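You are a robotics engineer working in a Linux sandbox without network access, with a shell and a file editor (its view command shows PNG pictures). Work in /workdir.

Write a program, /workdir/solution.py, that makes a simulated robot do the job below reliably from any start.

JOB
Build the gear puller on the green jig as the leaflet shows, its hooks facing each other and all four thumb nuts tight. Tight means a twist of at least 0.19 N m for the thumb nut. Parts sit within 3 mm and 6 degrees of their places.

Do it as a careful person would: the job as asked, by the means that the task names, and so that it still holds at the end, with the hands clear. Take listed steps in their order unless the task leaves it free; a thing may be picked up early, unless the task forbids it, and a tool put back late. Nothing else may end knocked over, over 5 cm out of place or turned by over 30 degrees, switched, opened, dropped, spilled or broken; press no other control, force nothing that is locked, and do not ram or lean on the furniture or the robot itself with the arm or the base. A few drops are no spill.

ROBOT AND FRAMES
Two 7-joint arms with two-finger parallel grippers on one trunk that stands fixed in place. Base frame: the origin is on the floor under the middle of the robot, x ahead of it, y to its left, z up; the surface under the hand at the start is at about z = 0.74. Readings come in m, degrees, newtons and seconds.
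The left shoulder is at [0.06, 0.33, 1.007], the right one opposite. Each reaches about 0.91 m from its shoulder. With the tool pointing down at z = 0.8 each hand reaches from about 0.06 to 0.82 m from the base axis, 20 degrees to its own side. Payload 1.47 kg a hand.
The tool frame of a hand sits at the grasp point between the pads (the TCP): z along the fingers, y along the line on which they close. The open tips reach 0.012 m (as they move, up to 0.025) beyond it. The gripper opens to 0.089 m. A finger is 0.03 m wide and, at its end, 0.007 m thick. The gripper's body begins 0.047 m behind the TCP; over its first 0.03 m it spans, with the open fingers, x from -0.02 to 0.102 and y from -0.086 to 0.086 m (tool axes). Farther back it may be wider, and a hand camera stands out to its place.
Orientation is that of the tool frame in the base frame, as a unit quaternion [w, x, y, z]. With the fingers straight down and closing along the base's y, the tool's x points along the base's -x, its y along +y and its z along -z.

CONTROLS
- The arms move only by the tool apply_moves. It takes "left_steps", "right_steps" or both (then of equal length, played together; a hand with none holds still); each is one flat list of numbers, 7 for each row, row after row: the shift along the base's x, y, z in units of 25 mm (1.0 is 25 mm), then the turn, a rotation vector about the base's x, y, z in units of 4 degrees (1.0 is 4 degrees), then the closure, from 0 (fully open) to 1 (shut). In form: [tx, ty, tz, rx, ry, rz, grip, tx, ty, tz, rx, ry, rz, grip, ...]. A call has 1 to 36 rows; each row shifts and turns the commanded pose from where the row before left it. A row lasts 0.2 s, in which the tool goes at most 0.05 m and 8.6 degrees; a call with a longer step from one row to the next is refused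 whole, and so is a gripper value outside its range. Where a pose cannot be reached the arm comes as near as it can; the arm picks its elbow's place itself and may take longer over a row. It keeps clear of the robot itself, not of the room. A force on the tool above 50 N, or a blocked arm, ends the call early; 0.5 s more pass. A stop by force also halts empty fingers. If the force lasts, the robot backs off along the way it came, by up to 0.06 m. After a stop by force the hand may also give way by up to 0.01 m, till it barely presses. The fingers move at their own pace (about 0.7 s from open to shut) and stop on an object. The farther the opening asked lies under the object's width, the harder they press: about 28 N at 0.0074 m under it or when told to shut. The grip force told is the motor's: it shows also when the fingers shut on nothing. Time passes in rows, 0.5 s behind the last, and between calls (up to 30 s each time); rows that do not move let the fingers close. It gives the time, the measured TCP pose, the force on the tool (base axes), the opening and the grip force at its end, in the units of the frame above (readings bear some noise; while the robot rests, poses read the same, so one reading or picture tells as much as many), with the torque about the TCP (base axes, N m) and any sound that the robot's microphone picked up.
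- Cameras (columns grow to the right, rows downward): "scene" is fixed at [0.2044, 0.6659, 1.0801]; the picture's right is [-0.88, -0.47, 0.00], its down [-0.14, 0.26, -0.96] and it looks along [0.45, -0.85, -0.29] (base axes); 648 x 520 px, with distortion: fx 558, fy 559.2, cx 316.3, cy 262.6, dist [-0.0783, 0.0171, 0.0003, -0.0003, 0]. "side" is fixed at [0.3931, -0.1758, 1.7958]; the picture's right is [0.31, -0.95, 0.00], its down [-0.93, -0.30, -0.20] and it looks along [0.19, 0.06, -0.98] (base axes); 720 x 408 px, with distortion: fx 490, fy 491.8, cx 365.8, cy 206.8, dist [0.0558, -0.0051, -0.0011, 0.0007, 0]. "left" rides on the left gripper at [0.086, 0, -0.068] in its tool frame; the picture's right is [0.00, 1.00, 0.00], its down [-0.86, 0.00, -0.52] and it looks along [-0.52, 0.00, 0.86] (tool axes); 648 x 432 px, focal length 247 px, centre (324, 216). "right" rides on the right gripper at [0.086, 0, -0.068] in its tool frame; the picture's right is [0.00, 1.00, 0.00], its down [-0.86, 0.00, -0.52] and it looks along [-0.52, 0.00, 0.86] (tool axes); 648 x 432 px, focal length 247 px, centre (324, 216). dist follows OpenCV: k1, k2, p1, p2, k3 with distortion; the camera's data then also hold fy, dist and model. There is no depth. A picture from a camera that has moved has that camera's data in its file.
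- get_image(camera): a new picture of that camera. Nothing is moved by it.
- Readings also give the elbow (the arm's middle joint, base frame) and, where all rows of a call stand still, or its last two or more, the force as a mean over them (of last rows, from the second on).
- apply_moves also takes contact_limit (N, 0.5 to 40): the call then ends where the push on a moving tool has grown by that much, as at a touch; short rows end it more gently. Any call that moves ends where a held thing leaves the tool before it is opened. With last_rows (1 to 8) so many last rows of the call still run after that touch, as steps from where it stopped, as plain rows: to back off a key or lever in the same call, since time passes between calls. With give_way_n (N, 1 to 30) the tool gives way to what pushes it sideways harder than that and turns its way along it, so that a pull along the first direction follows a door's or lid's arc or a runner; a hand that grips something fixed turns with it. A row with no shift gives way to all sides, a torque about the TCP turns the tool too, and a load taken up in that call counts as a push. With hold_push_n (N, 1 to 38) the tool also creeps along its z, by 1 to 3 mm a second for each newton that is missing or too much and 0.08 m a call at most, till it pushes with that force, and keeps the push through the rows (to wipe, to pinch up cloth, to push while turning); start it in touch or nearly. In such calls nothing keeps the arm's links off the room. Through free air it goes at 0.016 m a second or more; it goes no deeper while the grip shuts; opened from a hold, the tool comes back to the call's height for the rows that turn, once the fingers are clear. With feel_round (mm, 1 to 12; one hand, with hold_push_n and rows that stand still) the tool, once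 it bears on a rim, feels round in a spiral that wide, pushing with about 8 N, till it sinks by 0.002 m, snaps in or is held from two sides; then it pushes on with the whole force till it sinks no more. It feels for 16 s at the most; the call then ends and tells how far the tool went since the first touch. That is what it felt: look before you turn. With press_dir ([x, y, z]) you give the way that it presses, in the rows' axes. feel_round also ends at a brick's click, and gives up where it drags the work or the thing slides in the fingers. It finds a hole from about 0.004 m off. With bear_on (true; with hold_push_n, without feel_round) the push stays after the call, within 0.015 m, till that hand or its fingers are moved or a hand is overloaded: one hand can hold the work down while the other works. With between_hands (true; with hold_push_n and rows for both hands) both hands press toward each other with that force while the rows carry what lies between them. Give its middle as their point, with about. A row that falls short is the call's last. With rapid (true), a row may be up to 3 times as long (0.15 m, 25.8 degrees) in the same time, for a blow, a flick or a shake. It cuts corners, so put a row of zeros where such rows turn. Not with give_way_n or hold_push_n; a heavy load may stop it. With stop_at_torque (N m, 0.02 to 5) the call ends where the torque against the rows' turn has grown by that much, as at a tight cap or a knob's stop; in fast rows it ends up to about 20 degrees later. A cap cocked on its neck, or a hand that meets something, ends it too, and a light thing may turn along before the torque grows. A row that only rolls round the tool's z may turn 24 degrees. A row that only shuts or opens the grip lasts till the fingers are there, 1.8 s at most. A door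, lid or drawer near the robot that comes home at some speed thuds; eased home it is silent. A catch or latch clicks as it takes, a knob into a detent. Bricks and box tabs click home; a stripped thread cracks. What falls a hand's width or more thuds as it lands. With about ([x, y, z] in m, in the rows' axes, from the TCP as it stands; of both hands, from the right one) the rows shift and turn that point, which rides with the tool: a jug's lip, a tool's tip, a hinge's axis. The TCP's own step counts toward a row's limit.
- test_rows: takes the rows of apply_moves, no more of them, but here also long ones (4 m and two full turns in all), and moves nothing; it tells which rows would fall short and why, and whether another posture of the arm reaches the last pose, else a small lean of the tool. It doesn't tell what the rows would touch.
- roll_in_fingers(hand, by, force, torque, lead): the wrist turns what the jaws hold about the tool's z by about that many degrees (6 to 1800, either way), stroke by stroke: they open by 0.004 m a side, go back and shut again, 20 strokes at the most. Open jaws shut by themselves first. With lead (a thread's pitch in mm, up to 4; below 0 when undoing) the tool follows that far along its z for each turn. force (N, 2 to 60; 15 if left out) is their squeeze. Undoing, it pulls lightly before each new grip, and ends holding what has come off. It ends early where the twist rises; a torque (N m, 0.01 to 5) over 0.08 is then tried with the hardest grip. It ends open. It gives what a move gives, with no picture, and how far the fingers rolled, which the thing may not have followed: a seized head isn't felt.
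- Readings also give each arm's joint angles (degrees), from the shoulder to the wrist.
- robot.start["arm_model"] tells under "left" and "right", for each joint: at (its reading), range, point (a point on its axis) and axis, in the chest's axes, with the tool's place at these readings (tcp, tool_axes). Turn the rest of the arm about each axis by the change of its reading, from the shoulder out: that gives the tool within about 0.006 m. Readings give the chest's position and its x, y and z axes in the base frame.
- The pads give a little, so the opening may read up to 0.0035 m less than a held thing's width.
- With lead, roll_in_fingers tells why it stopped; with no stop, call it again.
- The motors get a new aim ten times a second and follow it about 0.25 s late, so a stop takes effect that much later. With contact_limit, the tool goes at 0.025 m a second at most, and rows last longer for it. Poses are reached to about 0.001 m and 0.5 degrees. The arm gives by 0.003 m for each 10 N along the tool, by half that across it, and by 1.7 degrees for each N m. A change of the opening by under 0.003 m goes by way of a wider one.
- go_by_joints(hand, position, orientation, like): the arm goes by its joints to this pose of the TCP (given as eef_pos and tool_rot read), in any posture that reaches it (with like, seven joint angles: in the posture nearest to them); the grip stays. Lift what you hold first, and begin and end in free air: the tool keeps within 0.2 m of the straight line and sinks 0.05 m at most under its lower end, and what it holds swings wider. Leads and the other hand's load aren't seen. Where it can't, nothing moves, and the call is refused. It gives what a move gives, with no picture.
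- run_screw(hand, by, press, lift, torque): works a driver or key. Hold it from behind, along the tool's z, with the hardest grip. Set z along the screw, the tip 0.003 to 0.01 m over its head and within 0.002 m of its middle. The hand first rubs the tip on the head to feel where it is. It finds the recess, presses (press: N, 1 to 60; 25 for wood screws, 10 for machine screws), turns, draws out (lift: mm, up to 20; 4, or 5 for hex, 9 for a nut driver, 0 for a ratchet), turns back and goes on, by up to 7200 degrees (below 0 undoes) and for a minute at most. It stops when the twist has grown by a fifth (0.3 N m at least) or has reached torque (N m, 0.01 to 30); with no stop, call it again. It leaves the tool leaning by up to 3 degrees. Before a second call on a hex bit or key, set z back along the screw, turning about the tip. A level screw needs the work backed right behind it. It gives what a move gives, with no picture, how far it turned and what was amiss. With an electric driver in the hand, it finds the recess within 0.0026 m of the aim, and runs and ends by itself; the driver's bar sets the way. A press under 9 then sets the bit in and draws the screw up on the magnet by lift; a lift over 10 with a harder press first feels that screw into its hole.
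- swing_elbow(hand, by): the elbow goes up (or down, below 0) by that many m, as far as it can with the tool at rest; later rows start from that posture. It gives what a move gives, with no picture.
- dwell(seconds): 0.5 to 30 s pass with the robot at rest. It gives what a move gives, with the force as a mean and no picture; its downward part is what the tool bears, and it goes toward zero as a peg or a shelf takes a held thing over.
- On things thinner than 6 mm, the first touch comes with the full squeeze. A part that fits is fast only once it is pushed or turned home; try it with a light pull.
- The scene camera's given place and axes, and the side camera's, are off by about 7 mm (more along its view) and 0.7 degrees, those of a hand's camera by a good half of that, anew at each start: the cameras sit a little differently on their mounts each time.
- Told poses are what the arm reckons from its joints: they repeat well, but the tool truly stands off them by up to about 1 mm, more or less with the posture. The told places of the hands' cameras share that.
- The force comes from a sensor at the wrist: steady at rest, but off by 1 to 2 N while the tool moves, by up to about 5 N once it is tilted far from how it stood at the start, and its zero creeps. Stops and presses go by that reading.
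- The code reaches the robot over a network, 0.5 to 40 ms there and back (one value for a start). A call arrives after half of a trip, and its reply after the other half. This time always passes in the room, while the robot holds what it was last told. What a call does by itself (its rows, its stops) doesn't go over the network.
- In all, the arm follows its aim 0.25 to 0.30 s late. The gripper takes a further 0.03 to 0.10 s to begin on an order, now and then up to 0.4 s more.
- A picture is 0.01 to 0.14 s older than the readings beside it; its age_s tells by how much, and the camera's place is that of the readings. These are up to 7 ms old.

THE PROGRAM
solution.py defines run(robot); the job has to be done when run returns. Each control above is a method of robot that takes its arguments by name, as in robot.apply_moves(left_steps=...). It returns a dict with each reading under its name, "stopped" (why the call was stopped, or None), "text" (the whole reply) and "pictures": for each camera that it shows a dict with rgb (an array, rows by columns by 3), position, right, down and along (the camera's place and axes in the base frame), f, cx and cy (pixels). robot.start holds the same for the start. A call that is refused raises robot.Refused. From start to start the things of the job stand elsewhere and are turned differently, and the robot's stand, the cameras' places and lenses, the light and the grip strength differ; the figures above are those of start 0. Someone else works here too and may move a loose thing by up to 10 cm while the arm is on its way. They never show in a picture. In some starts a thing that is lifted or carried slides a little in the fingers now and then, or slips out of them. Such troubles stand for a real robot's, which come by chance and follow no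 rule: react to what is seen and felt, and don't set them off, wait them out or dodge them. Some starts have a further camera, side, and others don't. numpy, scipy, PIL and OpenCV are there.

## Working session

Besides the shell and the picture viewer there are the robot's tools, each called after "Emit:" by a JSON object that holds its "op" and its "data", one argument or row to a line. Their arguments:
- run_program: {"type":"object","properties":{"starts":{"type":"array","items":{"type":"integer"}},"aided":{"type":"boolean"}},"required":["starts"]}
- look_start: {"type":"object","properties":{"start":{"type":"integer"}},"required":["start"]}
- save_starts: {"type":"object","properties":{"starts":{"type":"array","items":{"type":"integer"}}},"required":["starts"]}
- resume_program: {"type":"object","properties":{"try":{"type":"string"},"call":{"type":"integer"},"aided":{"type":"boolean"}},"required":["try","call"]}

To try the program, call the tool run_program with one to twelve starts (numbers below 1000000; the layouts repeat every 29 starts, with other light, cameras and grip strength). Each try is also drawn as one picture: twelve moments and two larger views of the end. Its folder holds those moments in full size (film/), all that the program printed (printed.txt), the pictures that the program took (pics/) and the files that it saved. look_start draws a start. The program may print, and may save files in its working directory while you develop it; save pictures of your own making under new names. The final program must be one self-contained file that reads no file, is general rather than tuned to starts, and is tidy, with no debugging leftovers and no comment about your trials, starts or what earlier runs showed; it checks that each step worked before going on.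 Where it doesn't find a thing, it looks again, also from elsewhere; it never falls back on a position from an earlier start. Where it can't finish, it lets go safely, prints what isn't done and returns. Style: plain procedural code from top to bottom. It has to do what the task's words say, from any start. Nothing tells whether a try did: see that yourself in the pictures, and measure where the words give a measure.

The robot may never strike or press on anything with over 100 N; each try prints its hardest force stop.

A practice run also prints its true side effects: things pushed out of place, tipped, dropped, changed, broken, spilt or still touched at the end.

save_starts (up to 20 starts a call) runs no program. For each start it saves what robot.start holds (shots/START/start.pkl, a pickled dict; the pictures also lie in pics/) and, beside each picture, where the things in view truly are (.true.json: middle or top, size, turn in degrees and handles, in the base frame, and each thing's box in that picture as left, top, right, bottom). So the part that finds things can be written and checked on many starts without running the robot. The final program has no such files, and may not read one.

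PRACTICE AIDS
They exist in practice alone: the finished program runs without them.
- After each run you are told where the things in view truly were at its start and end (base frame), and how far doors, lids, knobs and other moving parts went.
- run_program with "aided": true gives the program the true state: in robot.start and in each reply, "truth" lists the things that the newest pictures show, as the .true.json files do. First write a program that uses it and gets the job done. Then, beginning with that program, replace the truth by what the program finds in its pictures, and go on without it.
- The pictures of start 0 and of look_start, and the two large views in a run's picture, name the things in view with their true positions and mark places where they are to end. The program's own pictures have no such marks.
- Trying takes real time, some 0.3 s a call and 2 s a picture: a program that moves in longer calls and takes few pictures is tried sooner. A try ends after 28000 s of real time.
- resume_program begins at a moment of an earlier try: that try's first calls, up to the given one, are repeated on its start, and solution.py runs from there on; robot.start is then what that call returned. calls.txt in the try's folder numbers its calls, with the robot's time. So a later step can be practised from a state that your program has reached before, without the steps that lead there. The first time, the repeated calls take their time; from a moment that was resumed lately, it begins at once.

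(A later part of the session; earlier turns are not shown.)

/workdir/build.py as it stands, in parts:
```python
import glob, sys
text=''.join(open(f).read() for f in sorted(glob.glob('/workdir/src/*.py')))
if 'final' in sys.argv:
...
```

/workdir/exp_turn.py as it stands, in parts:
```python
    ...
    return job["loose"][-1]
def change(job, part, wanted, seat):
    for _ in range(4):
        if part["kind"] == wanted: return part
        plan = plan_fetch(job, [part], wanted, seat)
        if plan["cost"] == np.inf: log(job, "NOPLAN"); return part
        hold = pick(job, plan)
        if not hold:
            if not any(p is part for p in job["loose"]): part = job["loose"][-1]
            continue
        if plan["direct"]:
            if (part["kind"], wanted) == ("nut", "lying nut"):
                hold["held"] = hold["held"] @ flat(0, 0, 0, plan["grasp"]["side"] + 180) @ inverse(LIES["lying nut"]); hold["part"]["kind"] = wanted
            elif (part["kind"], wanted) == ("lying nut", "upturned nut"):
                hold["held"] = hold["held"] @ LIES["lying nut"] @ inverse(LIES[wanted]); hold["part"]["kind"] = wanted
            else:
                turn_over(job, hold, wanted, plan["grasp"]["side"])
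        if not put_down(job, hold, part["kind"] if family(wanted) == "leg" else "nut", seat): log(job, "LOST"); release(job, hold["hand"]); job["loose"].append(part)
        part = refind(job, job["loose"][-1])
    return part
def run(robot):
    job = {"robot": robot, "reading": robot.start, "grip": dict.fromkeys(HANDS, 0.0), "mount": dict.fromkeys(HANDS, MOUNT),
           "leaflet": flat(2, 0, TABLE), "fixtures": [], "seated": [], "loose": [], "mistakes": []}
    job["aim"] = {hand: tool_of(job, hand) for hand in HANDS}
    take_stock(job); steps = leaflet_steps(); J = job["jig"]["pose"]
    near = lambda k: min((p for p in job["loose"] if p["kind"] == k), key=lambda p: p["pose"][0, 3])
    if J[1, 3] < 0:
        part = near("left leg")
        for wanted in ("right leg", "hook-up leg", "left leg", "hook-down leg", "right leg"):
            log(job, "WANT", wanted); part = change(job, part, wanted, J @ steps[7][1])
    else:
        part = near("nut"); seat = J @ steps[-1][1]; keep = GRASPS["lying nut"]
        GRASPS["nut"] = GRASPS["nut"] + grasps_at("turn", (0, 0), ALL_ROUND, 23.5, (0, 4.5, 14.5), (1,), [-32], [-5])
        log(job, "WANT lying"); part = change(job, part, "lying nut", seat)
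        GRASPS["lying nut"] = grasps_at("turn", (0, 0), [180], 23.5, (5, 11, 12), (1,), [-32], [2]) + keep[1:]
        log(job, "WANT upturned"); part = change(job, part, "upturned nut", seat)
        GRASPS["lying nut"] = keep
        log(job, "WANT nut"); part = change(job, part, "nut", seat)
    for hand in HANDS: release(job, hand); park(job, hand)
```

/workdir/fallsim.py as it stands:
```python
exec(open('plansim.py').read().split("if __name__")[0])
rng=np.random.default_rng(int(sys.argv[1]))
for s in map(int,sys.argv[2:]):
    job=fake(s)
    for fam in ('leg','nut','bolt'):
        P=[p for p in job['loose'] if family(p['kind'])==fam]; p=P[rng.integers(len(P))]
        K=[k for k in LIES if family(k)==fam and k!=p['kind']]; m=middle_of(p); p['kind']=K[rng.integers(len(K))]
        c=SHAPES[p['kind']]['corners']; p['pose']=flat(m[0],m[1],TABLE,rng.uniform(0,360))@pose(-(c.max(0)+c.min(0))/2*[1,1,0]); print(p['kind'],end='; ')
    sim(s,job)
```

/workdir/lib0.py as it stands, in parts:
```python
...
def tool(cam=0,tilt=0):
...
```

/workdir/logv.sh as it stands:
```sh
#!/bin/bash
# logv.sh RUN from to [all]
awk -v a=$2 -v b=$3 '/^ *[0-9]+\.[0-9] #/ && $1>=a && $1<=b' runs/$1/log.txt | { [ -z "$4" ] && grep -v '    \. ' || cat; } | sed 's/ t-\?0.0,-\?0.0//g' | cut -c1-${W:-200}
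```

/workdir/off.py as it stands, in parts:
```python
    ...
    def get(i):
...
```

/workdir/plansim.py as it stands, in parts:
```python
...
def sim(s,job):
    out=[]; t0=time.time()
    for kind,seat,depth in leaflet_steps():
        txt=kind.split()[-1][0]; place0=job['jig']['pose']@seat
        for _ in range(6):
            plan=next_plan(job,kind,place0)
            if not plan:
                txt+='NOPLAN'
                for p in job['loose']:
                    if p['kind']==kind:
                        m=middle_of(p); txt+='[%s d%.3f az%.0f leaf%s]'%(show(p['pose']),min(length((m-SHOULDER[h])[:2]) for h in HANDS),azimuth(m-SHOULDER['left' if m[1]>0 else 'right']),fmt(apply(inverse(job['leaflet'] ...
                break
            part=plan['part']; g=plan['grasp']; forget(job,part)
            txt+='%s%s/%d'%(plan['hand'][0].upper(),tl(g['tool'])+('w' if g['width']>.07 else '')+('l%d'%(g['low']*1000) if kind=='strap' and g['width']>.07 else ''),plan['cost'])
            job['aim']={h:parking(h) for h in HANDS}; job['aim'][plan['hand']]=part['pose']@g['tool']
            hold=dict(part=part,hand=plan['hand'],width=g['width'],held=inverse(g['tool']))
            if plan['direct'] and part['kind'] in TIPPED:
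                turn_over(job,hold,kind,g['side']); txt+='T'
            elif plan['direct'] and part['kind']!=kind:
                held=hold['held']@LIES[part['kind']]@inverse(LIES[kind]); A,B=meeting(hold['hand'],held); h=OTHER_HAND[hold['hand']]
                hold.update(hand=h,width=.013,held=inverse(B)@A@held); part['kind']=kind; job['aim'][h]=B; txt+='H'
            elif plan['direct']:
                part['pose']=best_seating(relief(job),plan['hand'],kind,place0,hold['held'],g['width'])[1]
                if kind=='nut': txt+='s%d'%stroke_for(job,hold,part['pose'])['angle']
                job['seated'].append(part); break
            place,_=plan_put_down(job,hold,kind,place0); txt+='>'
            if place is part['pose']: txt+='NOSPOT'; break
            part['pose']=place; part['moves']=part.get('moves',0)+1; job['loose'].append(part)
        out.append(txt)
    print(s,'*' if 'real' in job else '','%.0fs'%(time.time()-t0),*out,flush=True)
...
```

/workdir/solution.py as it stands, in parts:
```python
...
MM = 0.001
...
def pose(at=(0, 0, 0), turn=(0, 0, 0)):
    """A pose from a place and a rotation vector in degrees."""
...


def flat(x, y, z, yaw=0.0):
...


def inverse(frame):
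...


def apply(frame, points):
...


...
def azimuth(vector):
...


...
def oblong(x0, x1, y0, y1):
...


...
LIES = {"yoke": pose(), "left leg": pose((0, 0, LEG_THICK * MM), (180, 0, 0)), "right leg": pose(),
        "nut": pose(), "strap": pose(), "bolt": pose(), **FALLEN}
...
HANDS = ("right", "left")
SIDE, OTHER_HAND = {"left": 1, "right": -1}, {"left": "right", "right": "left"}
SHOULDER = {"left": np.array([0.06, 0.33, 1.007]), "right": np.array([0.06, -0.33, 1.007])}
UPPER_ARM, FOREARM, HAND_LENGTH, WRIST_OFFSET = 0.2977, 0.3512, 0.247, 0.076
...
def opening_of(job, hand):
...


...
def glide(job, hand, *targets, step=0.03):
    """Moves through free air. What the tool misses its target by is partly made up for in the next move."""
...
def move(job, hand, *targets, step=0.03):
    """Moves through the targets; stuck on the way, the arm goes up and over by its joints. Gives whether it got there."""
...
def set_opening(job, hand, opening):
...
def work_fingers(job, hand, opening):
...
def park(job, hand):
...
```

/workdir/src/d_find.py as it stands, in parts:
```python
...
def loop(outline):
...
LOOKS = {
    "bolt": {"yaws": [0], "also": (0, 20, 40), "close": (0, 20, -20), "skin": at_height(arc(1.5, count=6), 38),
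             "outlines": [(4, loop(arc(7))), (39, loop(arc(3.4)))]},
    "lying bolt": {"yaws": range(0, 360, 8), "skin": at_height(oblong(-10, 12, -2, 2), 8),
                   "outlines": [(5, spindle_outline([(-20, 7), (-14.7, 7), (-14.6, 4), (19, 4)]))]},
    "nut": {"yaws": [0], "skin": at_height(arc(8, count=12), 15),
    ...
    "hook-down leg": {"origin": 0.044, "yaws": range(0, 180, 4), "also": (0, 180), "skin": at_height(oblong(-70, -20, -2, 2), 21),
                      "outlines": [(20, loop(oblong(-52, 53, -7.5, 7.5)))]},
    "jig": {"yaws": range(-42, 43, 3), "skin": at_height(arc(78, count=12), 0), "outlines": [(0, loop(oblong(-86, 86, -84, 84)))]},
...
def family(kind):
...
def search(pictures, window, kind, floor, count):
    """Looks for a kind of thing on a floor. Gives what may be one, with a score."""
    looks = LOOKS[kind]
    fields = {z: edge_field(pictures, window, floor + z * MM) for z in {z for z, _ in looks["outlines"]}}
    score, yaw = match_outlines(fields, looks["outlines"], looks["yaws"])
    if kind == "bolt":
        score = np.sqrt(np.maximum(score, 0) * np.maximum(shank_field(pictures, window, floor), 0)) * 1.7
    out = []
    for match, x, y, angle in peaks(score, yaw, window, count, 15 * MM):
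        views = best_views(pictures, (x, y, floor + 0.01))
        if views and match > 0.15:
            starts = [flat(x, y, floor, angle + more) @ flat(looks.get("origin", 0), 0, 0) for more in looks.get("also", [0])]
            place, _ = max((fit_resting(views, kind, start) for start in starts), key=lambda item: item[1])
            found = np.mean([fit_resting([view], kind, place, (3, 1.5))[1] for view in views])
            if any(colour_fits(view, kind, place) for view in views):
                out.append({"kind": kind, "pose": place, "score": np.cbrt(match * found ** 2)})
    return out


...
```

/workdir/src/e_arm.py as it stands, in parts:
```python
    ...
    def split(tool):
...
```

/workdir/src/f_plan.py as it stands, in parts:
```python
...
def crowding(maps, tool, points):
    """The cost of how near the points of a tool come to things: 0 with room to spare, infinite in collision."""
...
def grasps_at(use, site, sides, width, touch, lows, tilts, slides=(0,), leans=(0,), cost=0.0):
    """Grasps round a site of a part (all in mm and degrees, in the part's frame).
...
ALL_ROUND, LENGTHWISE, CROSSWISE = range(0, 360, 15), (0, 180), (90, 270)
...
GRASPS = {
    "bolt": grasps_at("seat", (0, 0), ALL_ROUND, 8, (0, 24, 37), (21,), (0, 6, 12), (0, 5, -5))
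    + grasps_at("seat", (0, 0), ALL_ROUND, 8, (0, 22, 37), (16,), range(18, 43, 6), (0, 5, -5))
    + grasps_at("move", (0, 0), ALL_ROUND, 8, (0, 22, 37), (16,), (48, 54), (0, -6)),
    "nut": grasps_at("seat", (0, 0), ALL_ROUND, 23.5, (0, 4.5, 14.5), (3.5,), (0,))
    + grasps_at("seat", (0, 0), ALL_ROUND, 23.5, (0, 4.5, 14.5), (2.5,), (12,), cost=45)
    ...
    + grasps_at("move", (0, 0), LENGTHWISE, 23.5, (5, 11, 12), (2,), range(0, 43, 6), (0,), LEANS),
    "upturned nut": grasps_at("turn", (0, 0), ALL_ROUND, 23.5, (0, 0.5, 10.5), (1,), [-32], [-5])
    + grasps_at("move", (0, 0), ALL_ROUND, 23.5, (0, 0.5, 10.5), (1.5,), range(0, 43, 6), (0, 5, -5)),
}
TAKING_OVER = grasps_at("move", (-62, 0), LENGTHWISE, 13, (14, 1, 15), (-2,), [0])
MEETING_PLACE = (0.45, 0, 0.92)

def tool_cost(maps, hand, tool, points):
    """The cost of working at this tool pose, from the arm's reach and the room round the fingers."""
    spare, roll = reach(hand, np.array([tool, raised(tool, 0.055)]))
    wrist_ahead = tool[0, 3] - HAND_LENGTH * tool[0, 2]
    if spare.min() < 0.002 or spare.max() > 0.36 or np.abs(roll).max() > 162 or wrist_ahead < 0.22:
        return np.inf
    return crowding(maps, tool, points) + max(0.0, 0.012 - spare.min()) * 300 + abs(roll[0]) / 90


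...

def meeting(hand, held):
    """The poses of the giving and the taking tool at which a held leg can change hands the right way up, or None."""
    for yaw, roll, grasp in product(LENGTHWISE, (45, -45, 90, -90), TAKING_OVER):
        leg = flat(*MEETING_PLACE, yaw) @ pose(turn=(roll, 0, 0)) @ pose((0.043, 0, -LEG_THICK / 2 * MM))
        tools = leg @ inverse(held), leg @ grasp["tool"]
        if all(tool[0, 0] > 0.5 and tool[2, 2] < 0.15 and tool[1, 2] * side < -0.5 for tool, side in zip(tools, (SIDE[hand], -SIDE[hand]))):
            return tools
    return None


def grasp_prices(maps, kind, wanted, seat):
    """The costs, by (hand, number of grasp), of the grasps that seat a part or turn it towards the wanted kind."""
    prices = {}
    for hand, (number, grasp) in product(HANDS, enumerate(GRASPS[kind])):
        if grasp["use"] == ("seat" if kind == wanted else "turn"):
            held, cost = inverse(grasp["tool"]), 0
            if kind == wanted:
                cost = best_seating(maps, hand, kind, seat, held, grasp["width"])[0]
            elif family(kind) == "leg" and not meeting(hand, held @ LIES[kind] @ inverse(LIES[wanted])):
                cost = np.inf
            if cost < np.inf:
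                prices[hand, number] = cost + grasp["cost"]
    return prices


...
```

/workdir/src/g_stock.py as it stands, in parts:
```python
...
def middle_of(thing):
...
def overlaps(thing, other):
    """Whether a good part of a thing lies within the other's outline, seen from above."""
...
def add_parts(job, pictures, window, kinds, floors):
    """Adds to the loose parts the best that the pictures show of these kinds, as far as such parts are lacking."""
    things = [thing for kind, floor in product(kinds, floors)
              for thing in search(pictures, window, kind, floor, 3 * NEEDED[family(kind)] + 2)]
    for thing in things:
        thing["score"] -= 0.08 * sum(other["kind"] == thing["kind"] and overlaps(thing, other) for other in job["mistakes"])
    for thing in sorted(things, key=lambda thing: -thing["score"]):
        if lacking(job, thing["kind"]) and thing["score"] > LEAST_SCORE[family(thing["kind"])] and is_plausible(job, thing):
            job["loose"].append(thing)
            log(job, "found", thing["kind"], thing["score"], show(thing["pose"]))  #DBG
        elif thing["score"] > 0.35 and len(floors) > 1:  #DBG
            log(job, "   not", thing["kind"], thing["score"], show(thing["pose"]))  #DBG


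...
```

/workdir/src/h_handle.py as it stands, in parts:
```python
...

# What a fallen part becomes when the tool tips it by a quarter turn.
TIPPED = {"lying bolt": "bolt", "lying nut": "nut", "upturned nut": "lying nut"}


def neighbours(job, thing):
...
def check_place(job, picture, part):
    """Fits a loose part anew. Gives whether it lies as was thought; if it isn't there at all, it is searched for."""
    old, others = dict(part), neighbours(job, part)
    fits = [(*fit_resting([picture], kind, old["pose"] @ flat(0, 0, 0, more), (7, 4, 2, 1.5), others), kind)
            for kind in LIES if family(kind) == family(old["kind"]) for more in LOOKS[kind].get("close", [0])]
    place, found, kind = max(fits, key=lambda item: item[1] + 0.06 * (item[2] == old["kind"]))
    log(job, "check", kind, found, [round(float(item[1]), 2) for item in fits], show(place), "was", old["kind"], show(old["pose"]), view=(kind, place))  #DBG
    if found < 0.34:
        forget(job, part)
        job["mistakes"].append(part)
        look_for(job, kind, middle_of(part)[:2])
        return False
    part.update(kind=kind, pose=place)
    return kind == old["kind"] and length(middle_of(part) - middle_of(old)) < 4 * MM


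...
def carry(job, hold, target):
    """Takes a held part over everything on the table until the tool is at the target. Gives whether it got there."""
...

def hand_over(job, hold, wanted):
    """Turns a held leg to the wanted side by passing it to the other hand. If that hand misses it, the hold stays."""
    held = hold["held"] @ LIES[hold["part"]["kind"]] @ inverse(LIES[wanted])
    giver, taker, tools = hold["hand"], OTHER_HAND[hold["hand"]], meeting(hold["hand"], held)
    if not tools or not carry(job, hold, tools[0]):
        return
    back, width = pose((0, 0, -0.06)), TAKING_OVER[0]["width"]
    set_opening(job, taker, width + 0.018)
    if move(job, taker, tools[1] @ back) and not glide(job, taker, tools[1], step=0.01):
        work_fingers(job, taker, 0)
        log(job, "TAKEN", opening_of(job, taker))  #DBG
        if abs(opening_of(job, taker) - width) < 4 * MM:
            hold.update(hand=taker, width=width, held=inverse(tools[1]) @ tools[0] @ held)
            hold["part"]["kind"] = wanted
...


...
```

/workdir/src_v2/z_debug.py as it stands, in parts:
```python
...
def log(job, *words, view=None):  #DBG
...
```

```bash
cd /workdir && W=175 ./logv.sh 011_start20 88 106 all | grep -v " miss " | sed 's/F \[[^]]*\] M \[[^]]*\]//' | cut -c1-175; python3 - <<'E'
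import glob,re,numpy as np
rows=[]
for f in glob.glob('runs/01[01]_start*/log.txt'):
    for l in open(f):
        m=re.search(r'\. ([lr]) (rows|joints).*?\(([-\d.]+) ([-\d.]+) ([-\d.]+) y([-\d.]+) t([-\d.]+),([-\d.]+)\)',l)
        if m:
            s=1 if m[1]=='l' else -1; x,y,z=map(float,m.group(3,4,5)); az=np.degrees(np.arctan2(y*s-330,x-60))
            if az<-44: rows.append((round(az),f.split('/')[1],m[1],round(x,-1),round(y,-1),'OUT' if 'out of reach' in l else ''))
from collections import Counter
for k,v in sorted(Counter((r[0],r[1][2:],r[2],r[5]) for r in rows).items()): print(k,v,end='; ')
E
```

```text
  89.8 #12    . r rows 12 {'contact_limit': 5} (463.1 110.3 770.8 y165.2 t-30.8,7.8)  op 36.0 0.1   
  90.7 #12    . r rows 1  (463.1 110.2 770.8 y165.2 t-30.8,7.8)  op 24.0 28   HT nut 5.1 -0.1 23.7 0 -58
  93.0 #12    . r rows 5  (463.2 111.3 824.8 y165.2 t-30.8,7.8)  op 24.0 27.7   HT nut 5.2 -0.2 23.6 0 -58
  93.0 #12 PUT DOWN lying nut (572.8 -106.1 740.0 y-150.0) (554.3 -116.8 766.6 y30.0 t-47.3,-25.1)
  98.8 #12    . r rows 26  (553.3 -116.3 795.8 y30.2 t-47.3,-25.1)  op 23.6 27.9   HT nut 7.4 0.2 24.8 88 -89
 100.5 #12    . r rows 6 {'contact_limit': 6} (554.6 -116.4 772.3 y30.2 t-47.3,-25.1)  op 23.6 28.5   HT nut 6.9 -0.0 24.8 88 -89
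 103.0 #12    . r rows 12 {'contact_limit': 3} (554.8 -116.6 765.8 y30.2 t-47.3,-25.1)  op 23.6 28.1 stopped in row 10 (right hand): the 
 103.0 #12 touch -0.756
 103.9 #12    . r rows 1  (554.7 -116.6 765.7 y30.2 t-47.3,-25.1)  op 35.6 0.1   
 105.2 #12    . r rows 4  (553.9 -116.8 805.5 y30.2 t-47.3,-25.1)  op 35.6 0.1   
 105.2 #12 REFIND lying nut (572.8 -106.1 740.0 y-150.0)
 105.2 #12 LOOK NEAR lying nut [0.57 -0.11]
(-63, '0_start8', 'l', '') 7; (-59, '0_start1', 'r', '') 7; (-57, '0_start0', 'l', '') 5; (-57, '0_start0', 'l', 'OUT') 2; (-57, '0_start18', 'l', '') 10; (-57, '1_start22', 'l', '') 10; (-56, '1_start22', 'l', '') 20; (-55, '0_start0', 'r', '') 7; (-55, '1_start22', 'l', '') 4; (-55, '1_start22', 'l', 'OUT') 4; (-54, '1_start22', 'l', 'OUT') 2; (-53, '1_start22', 'l', '') 4; (-53, '1_start22', 'l', 'OUT') 5; (-52, '0_start0', 'l', '') 5; (-52, '0_start21', 'l', '') 10; (-52, '1_start22', 'l', 'OUT') 1; (-51, '0_start21', 'l', '') 3; (-50, '0_start15', 'l', '') 2; (-50, '0_start15', 'r', '') 2; (-50, '0_start8', 'l', '') 13; (-49, '0_start1', 'l', '') 6; (-49, '0_start28', 'l', '') 12; (-49, '0_start6', 'l', '') 5; (-49, '0_start8', 'l', '') 6; (-48, '0_start19', 'l', '') 7; (-48, '1_start20', 'r', '') 4; (-47, '0_start8', 'l', '') 6; (-47, '1_start20', 'r', '') 3; (-46, '0_start1', 'l', '') 14; (-45, '0_start0', 'r', '') 8; (-44, '0_start21', 'l', '') 8; 
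```

```bash
cd /workdir
python3 - <<'E'
def sub(f,a,b,n=1):
    s=open('/workdir/src/'+f).read(); assert s.count(a)>=1,(f,a); assert n==0 or s.count(a)==n,(f,a,s.count(a)); open('/workdir/src/'+f,'w').write(s.replace(a,b))
f='f_plan.py'
sub(f,'''    "upturned nut": grasps_at("turn", (0, 0), ALL_ROUND, 23.5, (0, 0.5, 10.5), (1,), [-32], [-5])
''','''    "upturned nut": grasps_at("turn", (0, 0), ALL_ROUND, 17.2, (0, 12, 15), (11.8,), [0])
''')
sub(f,'''TAKING_OVER = grasps_at("move", (-62, 0), LENGTHWISE, 13, (14, 1, 15), (-2,), [0])
''','''TAKING_OVER = {"leg": grasps_at("move", (-62, 0), LENGTHWISE, 14, (14, 1, 15), (-2,), [0]),
               "nut": grasps_at("move", (0, 0), LENGTHWISE, 23.5, (0, 4.5, 14.5), (6.5,), [0])}
''')
s=open('/workdir/src/'+f).read()
a=s.index('def meeting('); b=s.index('def grasp_prices')
s=s[:a]+'''def meeting(hand, held, kind):
    """The poses of the giving and the taking tool at which a part, held as this kind, can change hands. Or None."""
    centred = pose(-middle_of({"kind": kind, "pose": pose()}))
    for yaw, roll, grasp in product(LENGTHWISE, (45, -45, 90, -90), TAKING_OVER[family(kind)]):
        place = flat(*MEETING_PLACE, yaw) @ pose(turn=(roll, 0, 0)) @ centred
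        tools = place @ inverse(held), place @ grasp["tool"]
        if all(tool[0, 0] > 0.5 and tool[2, 2] < 0.15 and tool[1, 2] * side < -0.5 for tool, side in zip(tools, (SIDE[hand], -SIDE[hand]))):
            return tools
    return None


'''+s[b:]
open('/workdir/src/'+f,'w').write(s)
sub(f,'not meeting(hand, held @ LIES[kind] @ inverse(LIES[wanted]))','not meeting(hand, held @ LIES[kind] @ inverse(LIES[wanted]), wanted)')
sub(f,'''    wrist_ahead = tool[0, 3] - HAND_LENGTH * tool[0, 2]
    if spare.min() < 0.002 or spare.max() > 0.36 or np.abs(roll).max() > 162 or wrist_ahead < 0.22:
        return np.inf
    return crowding(maps, tool, points) + max(0.0, 0.012 - spare.min()) * 300 + abs(roll[0]) / 90
''','''    wrist = apply(tool, (0, 0, -HAND_LENGTH))
    across = -SIDE[hand] * azimuth(wrist - SHOULDER[hand])
    if spare.min() < 0.002 or spare.max() > 0.36 or np.abs(roll).max() > 162 or wrist[0] < 0.22 or across > 56:
        return np.inf
    return crowding(maps, tool, points) + max(0.0, 0.012 - spare.min()) * 300 + abs(roll[0]) / 90 + max(0.0, across - 42) * 1.5
''')
f='h_handle.py'
sub(f,'''TIPPED = {"lying bolt": "bolt", "lying nut": "nut", "upturned nut": "lying nut"}''','')
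sub(f,'''# What a fallen part becomes when the tool tips it by a quarter turn.


''','')
s=open('/workdir/src/'+f).read()
a=s.index('def hand_over(')
s=s[:a]+'''def hand_over(job, hold, held, wanted):
    """Turns a part over by passing it to the other hand. If that hand misses it, the hold stays as it was."""
    giver, taker, tools = hold["hand"], OTHER_HAND[hold["hand"]], meeting(hold["hand"], held, wanted)
    if not tools or not carry(job, hold, tools[0]):
        return
    back, width = pose((0, 0, -0.06)), TAKING_OVER[family(wanted)][0]["width"]
    set_opening(job, taker, width + 0.018)
    if move(job, taker, tools[1] @ back) and not glide(job, taker, tools[1], step=0.01):
        work_fingers(job, taker, 0)
        log(job, "TAKEN", opening_of(job, taker))  #DBG
        if abs(opening_of(job, taker) - width) < 4 * MM:
            hold.update(hand=taker, width=width, held=inverse(tools[1]) @ tools[0] @ held)
            hold["part"]["kind"] = wanted
    free = OTHER_HAND[hold["hand"]]
    work_fingers(job, free, width + 0.018)
    glide(job, free, job["aim"][free] @ back, step=0.015)
    park(job, free)


def turn_over(job, hold, wanted, grasp):
    """Gets a held part the right way up: a lying one just by the way it is put down, any other with both hands."""
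    kind = hold["part"]["kind"]
    held = hold["held"] @ flat(0, 0, 0, grasp["side"] * (kind == "upturned nut")) @ LIES[kind] @ inverse(LIES[wanted])
    if kind.startswith("lying"):
        hold["held"], hold["part"]["kind"] = held, wanted
    else:
        hand_over(job, hold, held, wanted)
'''
s=s.replace('''    place, found, kind = max(fits, key=lambda item: item[1] + 0.06 * (item[2] == old["kind"]))''','''    place, found, kind = max(fits, key=lambda item: item[1] - LOOKS[item[2]].get("handicap", 0) + 0.05 * (item[2] == old["kind"]))''')
open('/workdir/src/'+f,'w').write(s)
sub('i_seat.py','turn_over(job, hold, wanted, plan["grasp"]["side"])','turn_over(job, hold, wanted, plan["grasp"])')
sub('d_find.py','''                      "outlines": [(20, loop(oblong(-52, 53, -7.5, 7.5)))]},''','''                      "outlines": [(20, loop(oblong(-52, 53, -7.5, 7.5)))], "handicap": 0.07},''')
sub('d_find.py','"score": np.cbrt(match * found ** 2)})','"score": np.cbrt(match * found ** 2) - looks.get("handicap", 0)})')
sub('g_stock.py','''elif thing["score"] > 0.35 and len(floors) > 1:  #DBG''','''elif thing["score"] > 0.48 and len(floors) > 1 and not any(overlaps(thing, o) and o["kind"] == thing["kind"] for o in job["loose"]):  #DBG''')
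p=open('/workdir/plansim.py').read()
p=p.replace("part['kind'] in TIPPED","part['kind'].startswith('lying')").replace("turn_over(job,hold,kind,g['side'])","turn_over(job,hold,kind,g)").replace("held=hold['held']@LIES[part['kind']]","held=hold['held']@flat(0,0,0,g['side']*(kind=='nut'))@LIES[part['kind']]").replace("meeting(hold['hand'],held)","meeting(hold['hand'],held,kind)").replace("width=.013","width=TAKING_OVER[family(kind)][0]['width']")
open('/workdir/plansim.py','w').write(p)
e=open('/workdir/exp_turn.py').read()
a=e.index('            if (part["kind"], wanted) == ("nut", "lying nut"):'); b=e.index('        if not put_down')
e=e[:a]+'''            if wanted == "lying nut":
                hold["held"] = hold["held"] @ flat(0, 0, 0, plan["grasp"]["side"]) @ inverse(LIES["lying nut"]); hold["part"]["kind"] = wanted
            elif wanted == "upturned nut":
                keep = TAKING_OVER["nut"]; TAKING_OVER["nut"] = grasps_at("move", (0, 0), LENGTHWISE, 17.2, (0, 12, 15), (11.8,), [0])
                hand_over(job, hold, hold["held"] @ flat(0, 0, 0, plan["grasp"]["side"]) @ inverse(LIES[wanted]), wanted); TAKING_OVER["nut"] = keep
            else:
                turn_over(job, hold, wanted, plan["grasp"])
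'''+e[b:]
a=e.index('    if J[1, 3] < 0:'); b=e.index('    for hand in HANDS: release')
e=e[:a]+'''    part = near("nut"); seat = J @ steps[-1][1]; keep = GRASPS["nut"]
    GRASPS["nut"] = keep + grasps_at("turn", (0, 0), ALL_ROUND, 23.5, (0, 4.5, 14.5), (6.5,), [0])
    log(job, "WANT upturned"); part = change(job, part, "upturned nut", seat)
    log(job, "WANT nut"); part = change(job, part, "nut", seat)
    GRASPS["nut"] = keep + grasps_at("turn", (0, 0), ALL_ROUND, 23.5, (0, 4.5, 14.5), (1,), [58], [-5])
    log(job, "WANT lying"); part = change(job, part, "lying nut", seat, 1)
    log(job, "WANT nut"); part = change(job, part, "nut", seat)
'''+e[b:]
e=e.replace('def change(job, part, wanted, seat):\n    for _ in range(4):','def change(job, part, wanted, seat, n=2):\n    for _ in range(n):')
open('/workdir/exp_turn.py','w').write(e)
E
python3 fallsim.py 2 15 16 | cut -c1-330; python3 build.py && cat exp_turn.py >> solution.py
```

```text
left leg; upturned nut; lying bolt; 15 * 7s bL0/57>L32/22T>L0/0 bL0/0 bR0/3 bR6/1 sL0/3 sL0/1 yL0w/7 lR0/5 lL6/19H>R0/3 sL0/3 sL0/1 nR30/50>L0/5H>R0/0s318 nR0/0s318 nR0/0s318 nR0/0s318
hook-down leg; upturned nut; lying bolt; 16  7s bR36/91>R32/23T>R6/1 bR0/0 bL0/3 bL0/0 sL0/0 sL0/1 yL0w/6 lL0/0H>L0/2 lL12/16H>R0/2 sL0/3 sL0/1 nR6/36>R0/2H>L0/0s318 nR0/3s318 nR0/1s318 nR0/0s318
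1537 lines
```

Emit:
{"op": "run_program", "data": {
  "starts": [22],
  "aided": true
}}

```text
start 22: the program ran to its end; ended at 322 s after 196 calls; force stops 0; side effects: none; picture: runs/012_start22/film.png
truly, at the start (base frame, m): puller bolt middle [0.669, -0.023, 0.76], turned -53.0 degrees; puller bolt middle [0.589, 0.073, 0.76], turned 168.0 degrees; puller bolt middle [0.588, 0.116, 0.76], turned -65.0 degrees; puller bolt middle [0.598, 0.04, 0.76], turned 118.0 degrees; link strap middle [0.454, 0.195, 0.757], turned -69.0 degrees; link strap middle [0.503, 0.212, 0.757], turned -73.0 degrees; link strap middle [0.552, 0.229, 0.757], turned -68.0 degrees; link strap middle [0.601, 0.246, 0.757], turned -71.0 degrees; red puller yoke middle [0.338, 0.044, 0.748], turned -156.0 degrees; puller leg middle [0.596, -0.224, 0.748], turned 93.0 degrees; puller leg middle [0.667, -0.432, 0.748], turned 104.0 degrees; thumb nut middle [0.457, -0.107, 0.748], turned -40.0 degrees; thumb nut middle [0.736, -0.19, 0.748], turned -21.0 degrees; thumb nut middle [0.545, 0.115, 0.748], turned 92.0 degrees; thumb nut middle [0.493, -0.33, 0.748], turned 171.0 degrees; strap rest middle [0.527, 0.221, 0.747], turned 19.0 degrees
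truly, at the end (base frame, m): puller bolt middle [0.669, -0.023, 0.76], turned -53.0 degrees; puller bolt middle [0.589, 0.073, 0.76], turned 168.0 degrees; puller bolt middle [0.588, 0.116, 0.76], turned -65.0 degrees; puller bolt middle [0.598, 0.04, 0.76], turned 118.0 degrees; link strap middle [0.454, 0.195, 0.757], turned -69.0 degrees; link strap middle [0.503, 0.212, 0.757], turned -73.0 degrees; link strap middle [0.552, 0.229, 0.757], turned -68.0 degrees; link strap middle [0.601, 0.246, 0.757], turned -71.0 degrees; red puller yoke middle [0.338, 0.044, 0.748], turned -156.0 degrees; puller leg middle [0.596, -0.224, 0.748], turned 93.0 degrees; puller leg middle [0.667, -0.432, 0.748], turned 104.0 degrees; thumb nut middle [0.436, -0.065, 0.748], turned -55.0 degrees; thumb nut middle [0.736, -0.19, 0.748], turned -21.0 degrees; thumb nut middle [0.545, 0.115, 0.748], turned 92.0 degrees; thumb nut middle [0.493, -0.33, 0.748], turned 171.0 degrees; brass ferrule middle [0.54, 0.4, 0.747], turned -90.0 degrees
```

```bash
cd /workdir && ls && wc -l src/*
```

```text
boltstat.py
build.py
dev1.py
dev2.py
dev3.py
exp_nut.py
exp_turn.py
fallsim.py
far.py
geo.py
heldstat.py
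ht.py
jigs.pkl
kin0.py
layouts.py
leafchk.py
lib0.py
logv.sh
look.py
mounts.pkl
off.py
pics
plansim.py
ps1.txt
ps2.txt
runs
shots
show_truth.py
solution.py
src
src_v1
src_v2
start0
t1.py
t2.py
view.py
  147 src/a_geometry.py
   85 src/b_shapes.py
   94 src/c_fit.py
  236 src/d_find.py
  206 src/e_arm.py
  224 src/f_plan.py
  128 src/g_stock.py
  156 src/h_handle.py
  230 src/i_seat.py
   30 src/z_debug.py
 1536 total
```

```bash
cd /workdir && cat logv.sh; ls tries 2>/dev/null | tail -20; W=170 ./logv.sh 012_start22 62 999 | head -100
```

```text
#!/bin/bash
# logv.sh RUN from to [all]
awk -v a=$2 -v b=$3 '/^ *[0-9]+\.[0-9] #/ && $1>=a && $1<=b' runs/$1/log.txt | { [ -z "$4" ] && grep -v '    \. ' || cat; } | sed 's/ t-\?0.0,-\?0.0//g' | cut -c1-${W:-200}
  76.3 #12 check nut 0.466 [0.47, 0.19, 0.26] (457.9 -107.0 740.0 y-0.2) was nut (457.4 -106.8 740.0 y-0.2)
  92.9 #12 TAKEN 0.0161
  98.7 #12 PUT DOWN upturned nut (435.2 -24.8 740.0 y150.0) (435.2 -24.8 776.8 y-30.0)
 107.3 #12 touch 0.101
 109.5 #12 REFIND upturned nut (435.2 -24.8 740.0 y150.0)
 109.5 #12 LOOK NEAR upturned nut [0.44 -0.02]
 132.6 #15 LOOK ALL OVER upturned nut
 194.0 #27 found upturned nut 0.611 (435.7 -25.1 740.0 y-0.1)
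 194.0 #27    not upturned nut 0.584 (544.7 115.9 740.0 y-0.4)
 194.0 #27    not nut 0.544 (435.7 -26.6 740.0 y0.2)
 194.0 #27    not upturned nut 0.504 (736.0 -190.2 740.0 y-0.0)
 194.0 #27 TRUE [([0.436, -0.025, 0.747], 40.0, 180), ([0.736, -0.19, 0.748], -21.0, 0), ([0.545, 0.115, 0.748], 92.0, 0), ([0.493, -0.33, 0.748], 171.0, 0)]
 194.0 #27 WANT nut
 194.0 #27 PICK upturned nut left True 4.24 (435.7 -25.1 776.8 y-45.1) 0.0292 0.0118
 207.7 #28 check upturned nut 0.563 [0.55, 0.36, 0.56] (436.0 -24.6 740.0 y0.0) was upturned nut (435.7 -25.1 740.0 y-0.1)
 225.1 #28 TAKEN 0.024
 231.3 #28 PUT DOWN nut (435.2 -64.8 740.0 y-150.0) (435.2 -64.8 771.4 y30.0)
 239.7 #28 touch 0.569
 242.7 #28 REFIND nut (435.2 -64.8 740.0 y-150.0)
 242.7 #28 LOOK NEAR nut [0.44 -0.06]
 254.0 #31 LOOK ALL OVER nut
 311.6 #43 found nut 0.637 (435.6 -64.7 740.0 y-0.3)
 311.6 #43    not upturned nut 0.588 (544.8 115.5 740.0 y-0.2)
 311.6 #43    not upturned nut 0.515 (735.7 -190.1 740.0 y-0.1)
 311.6 #43 TRUE [([0.436, -0.065, 0.748], -55.0, 0), ([0.736, -0.19, 0.748], -21.0, 0), ([0.545, 0.115, 0.748], 92.0, 0), ([0.493, -0.33, 0.748], 171.0, 0)]
 311.6 #43 WANT lying
 311.6 #43 NOPLAN
 311.6 #43 WANT nut
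```

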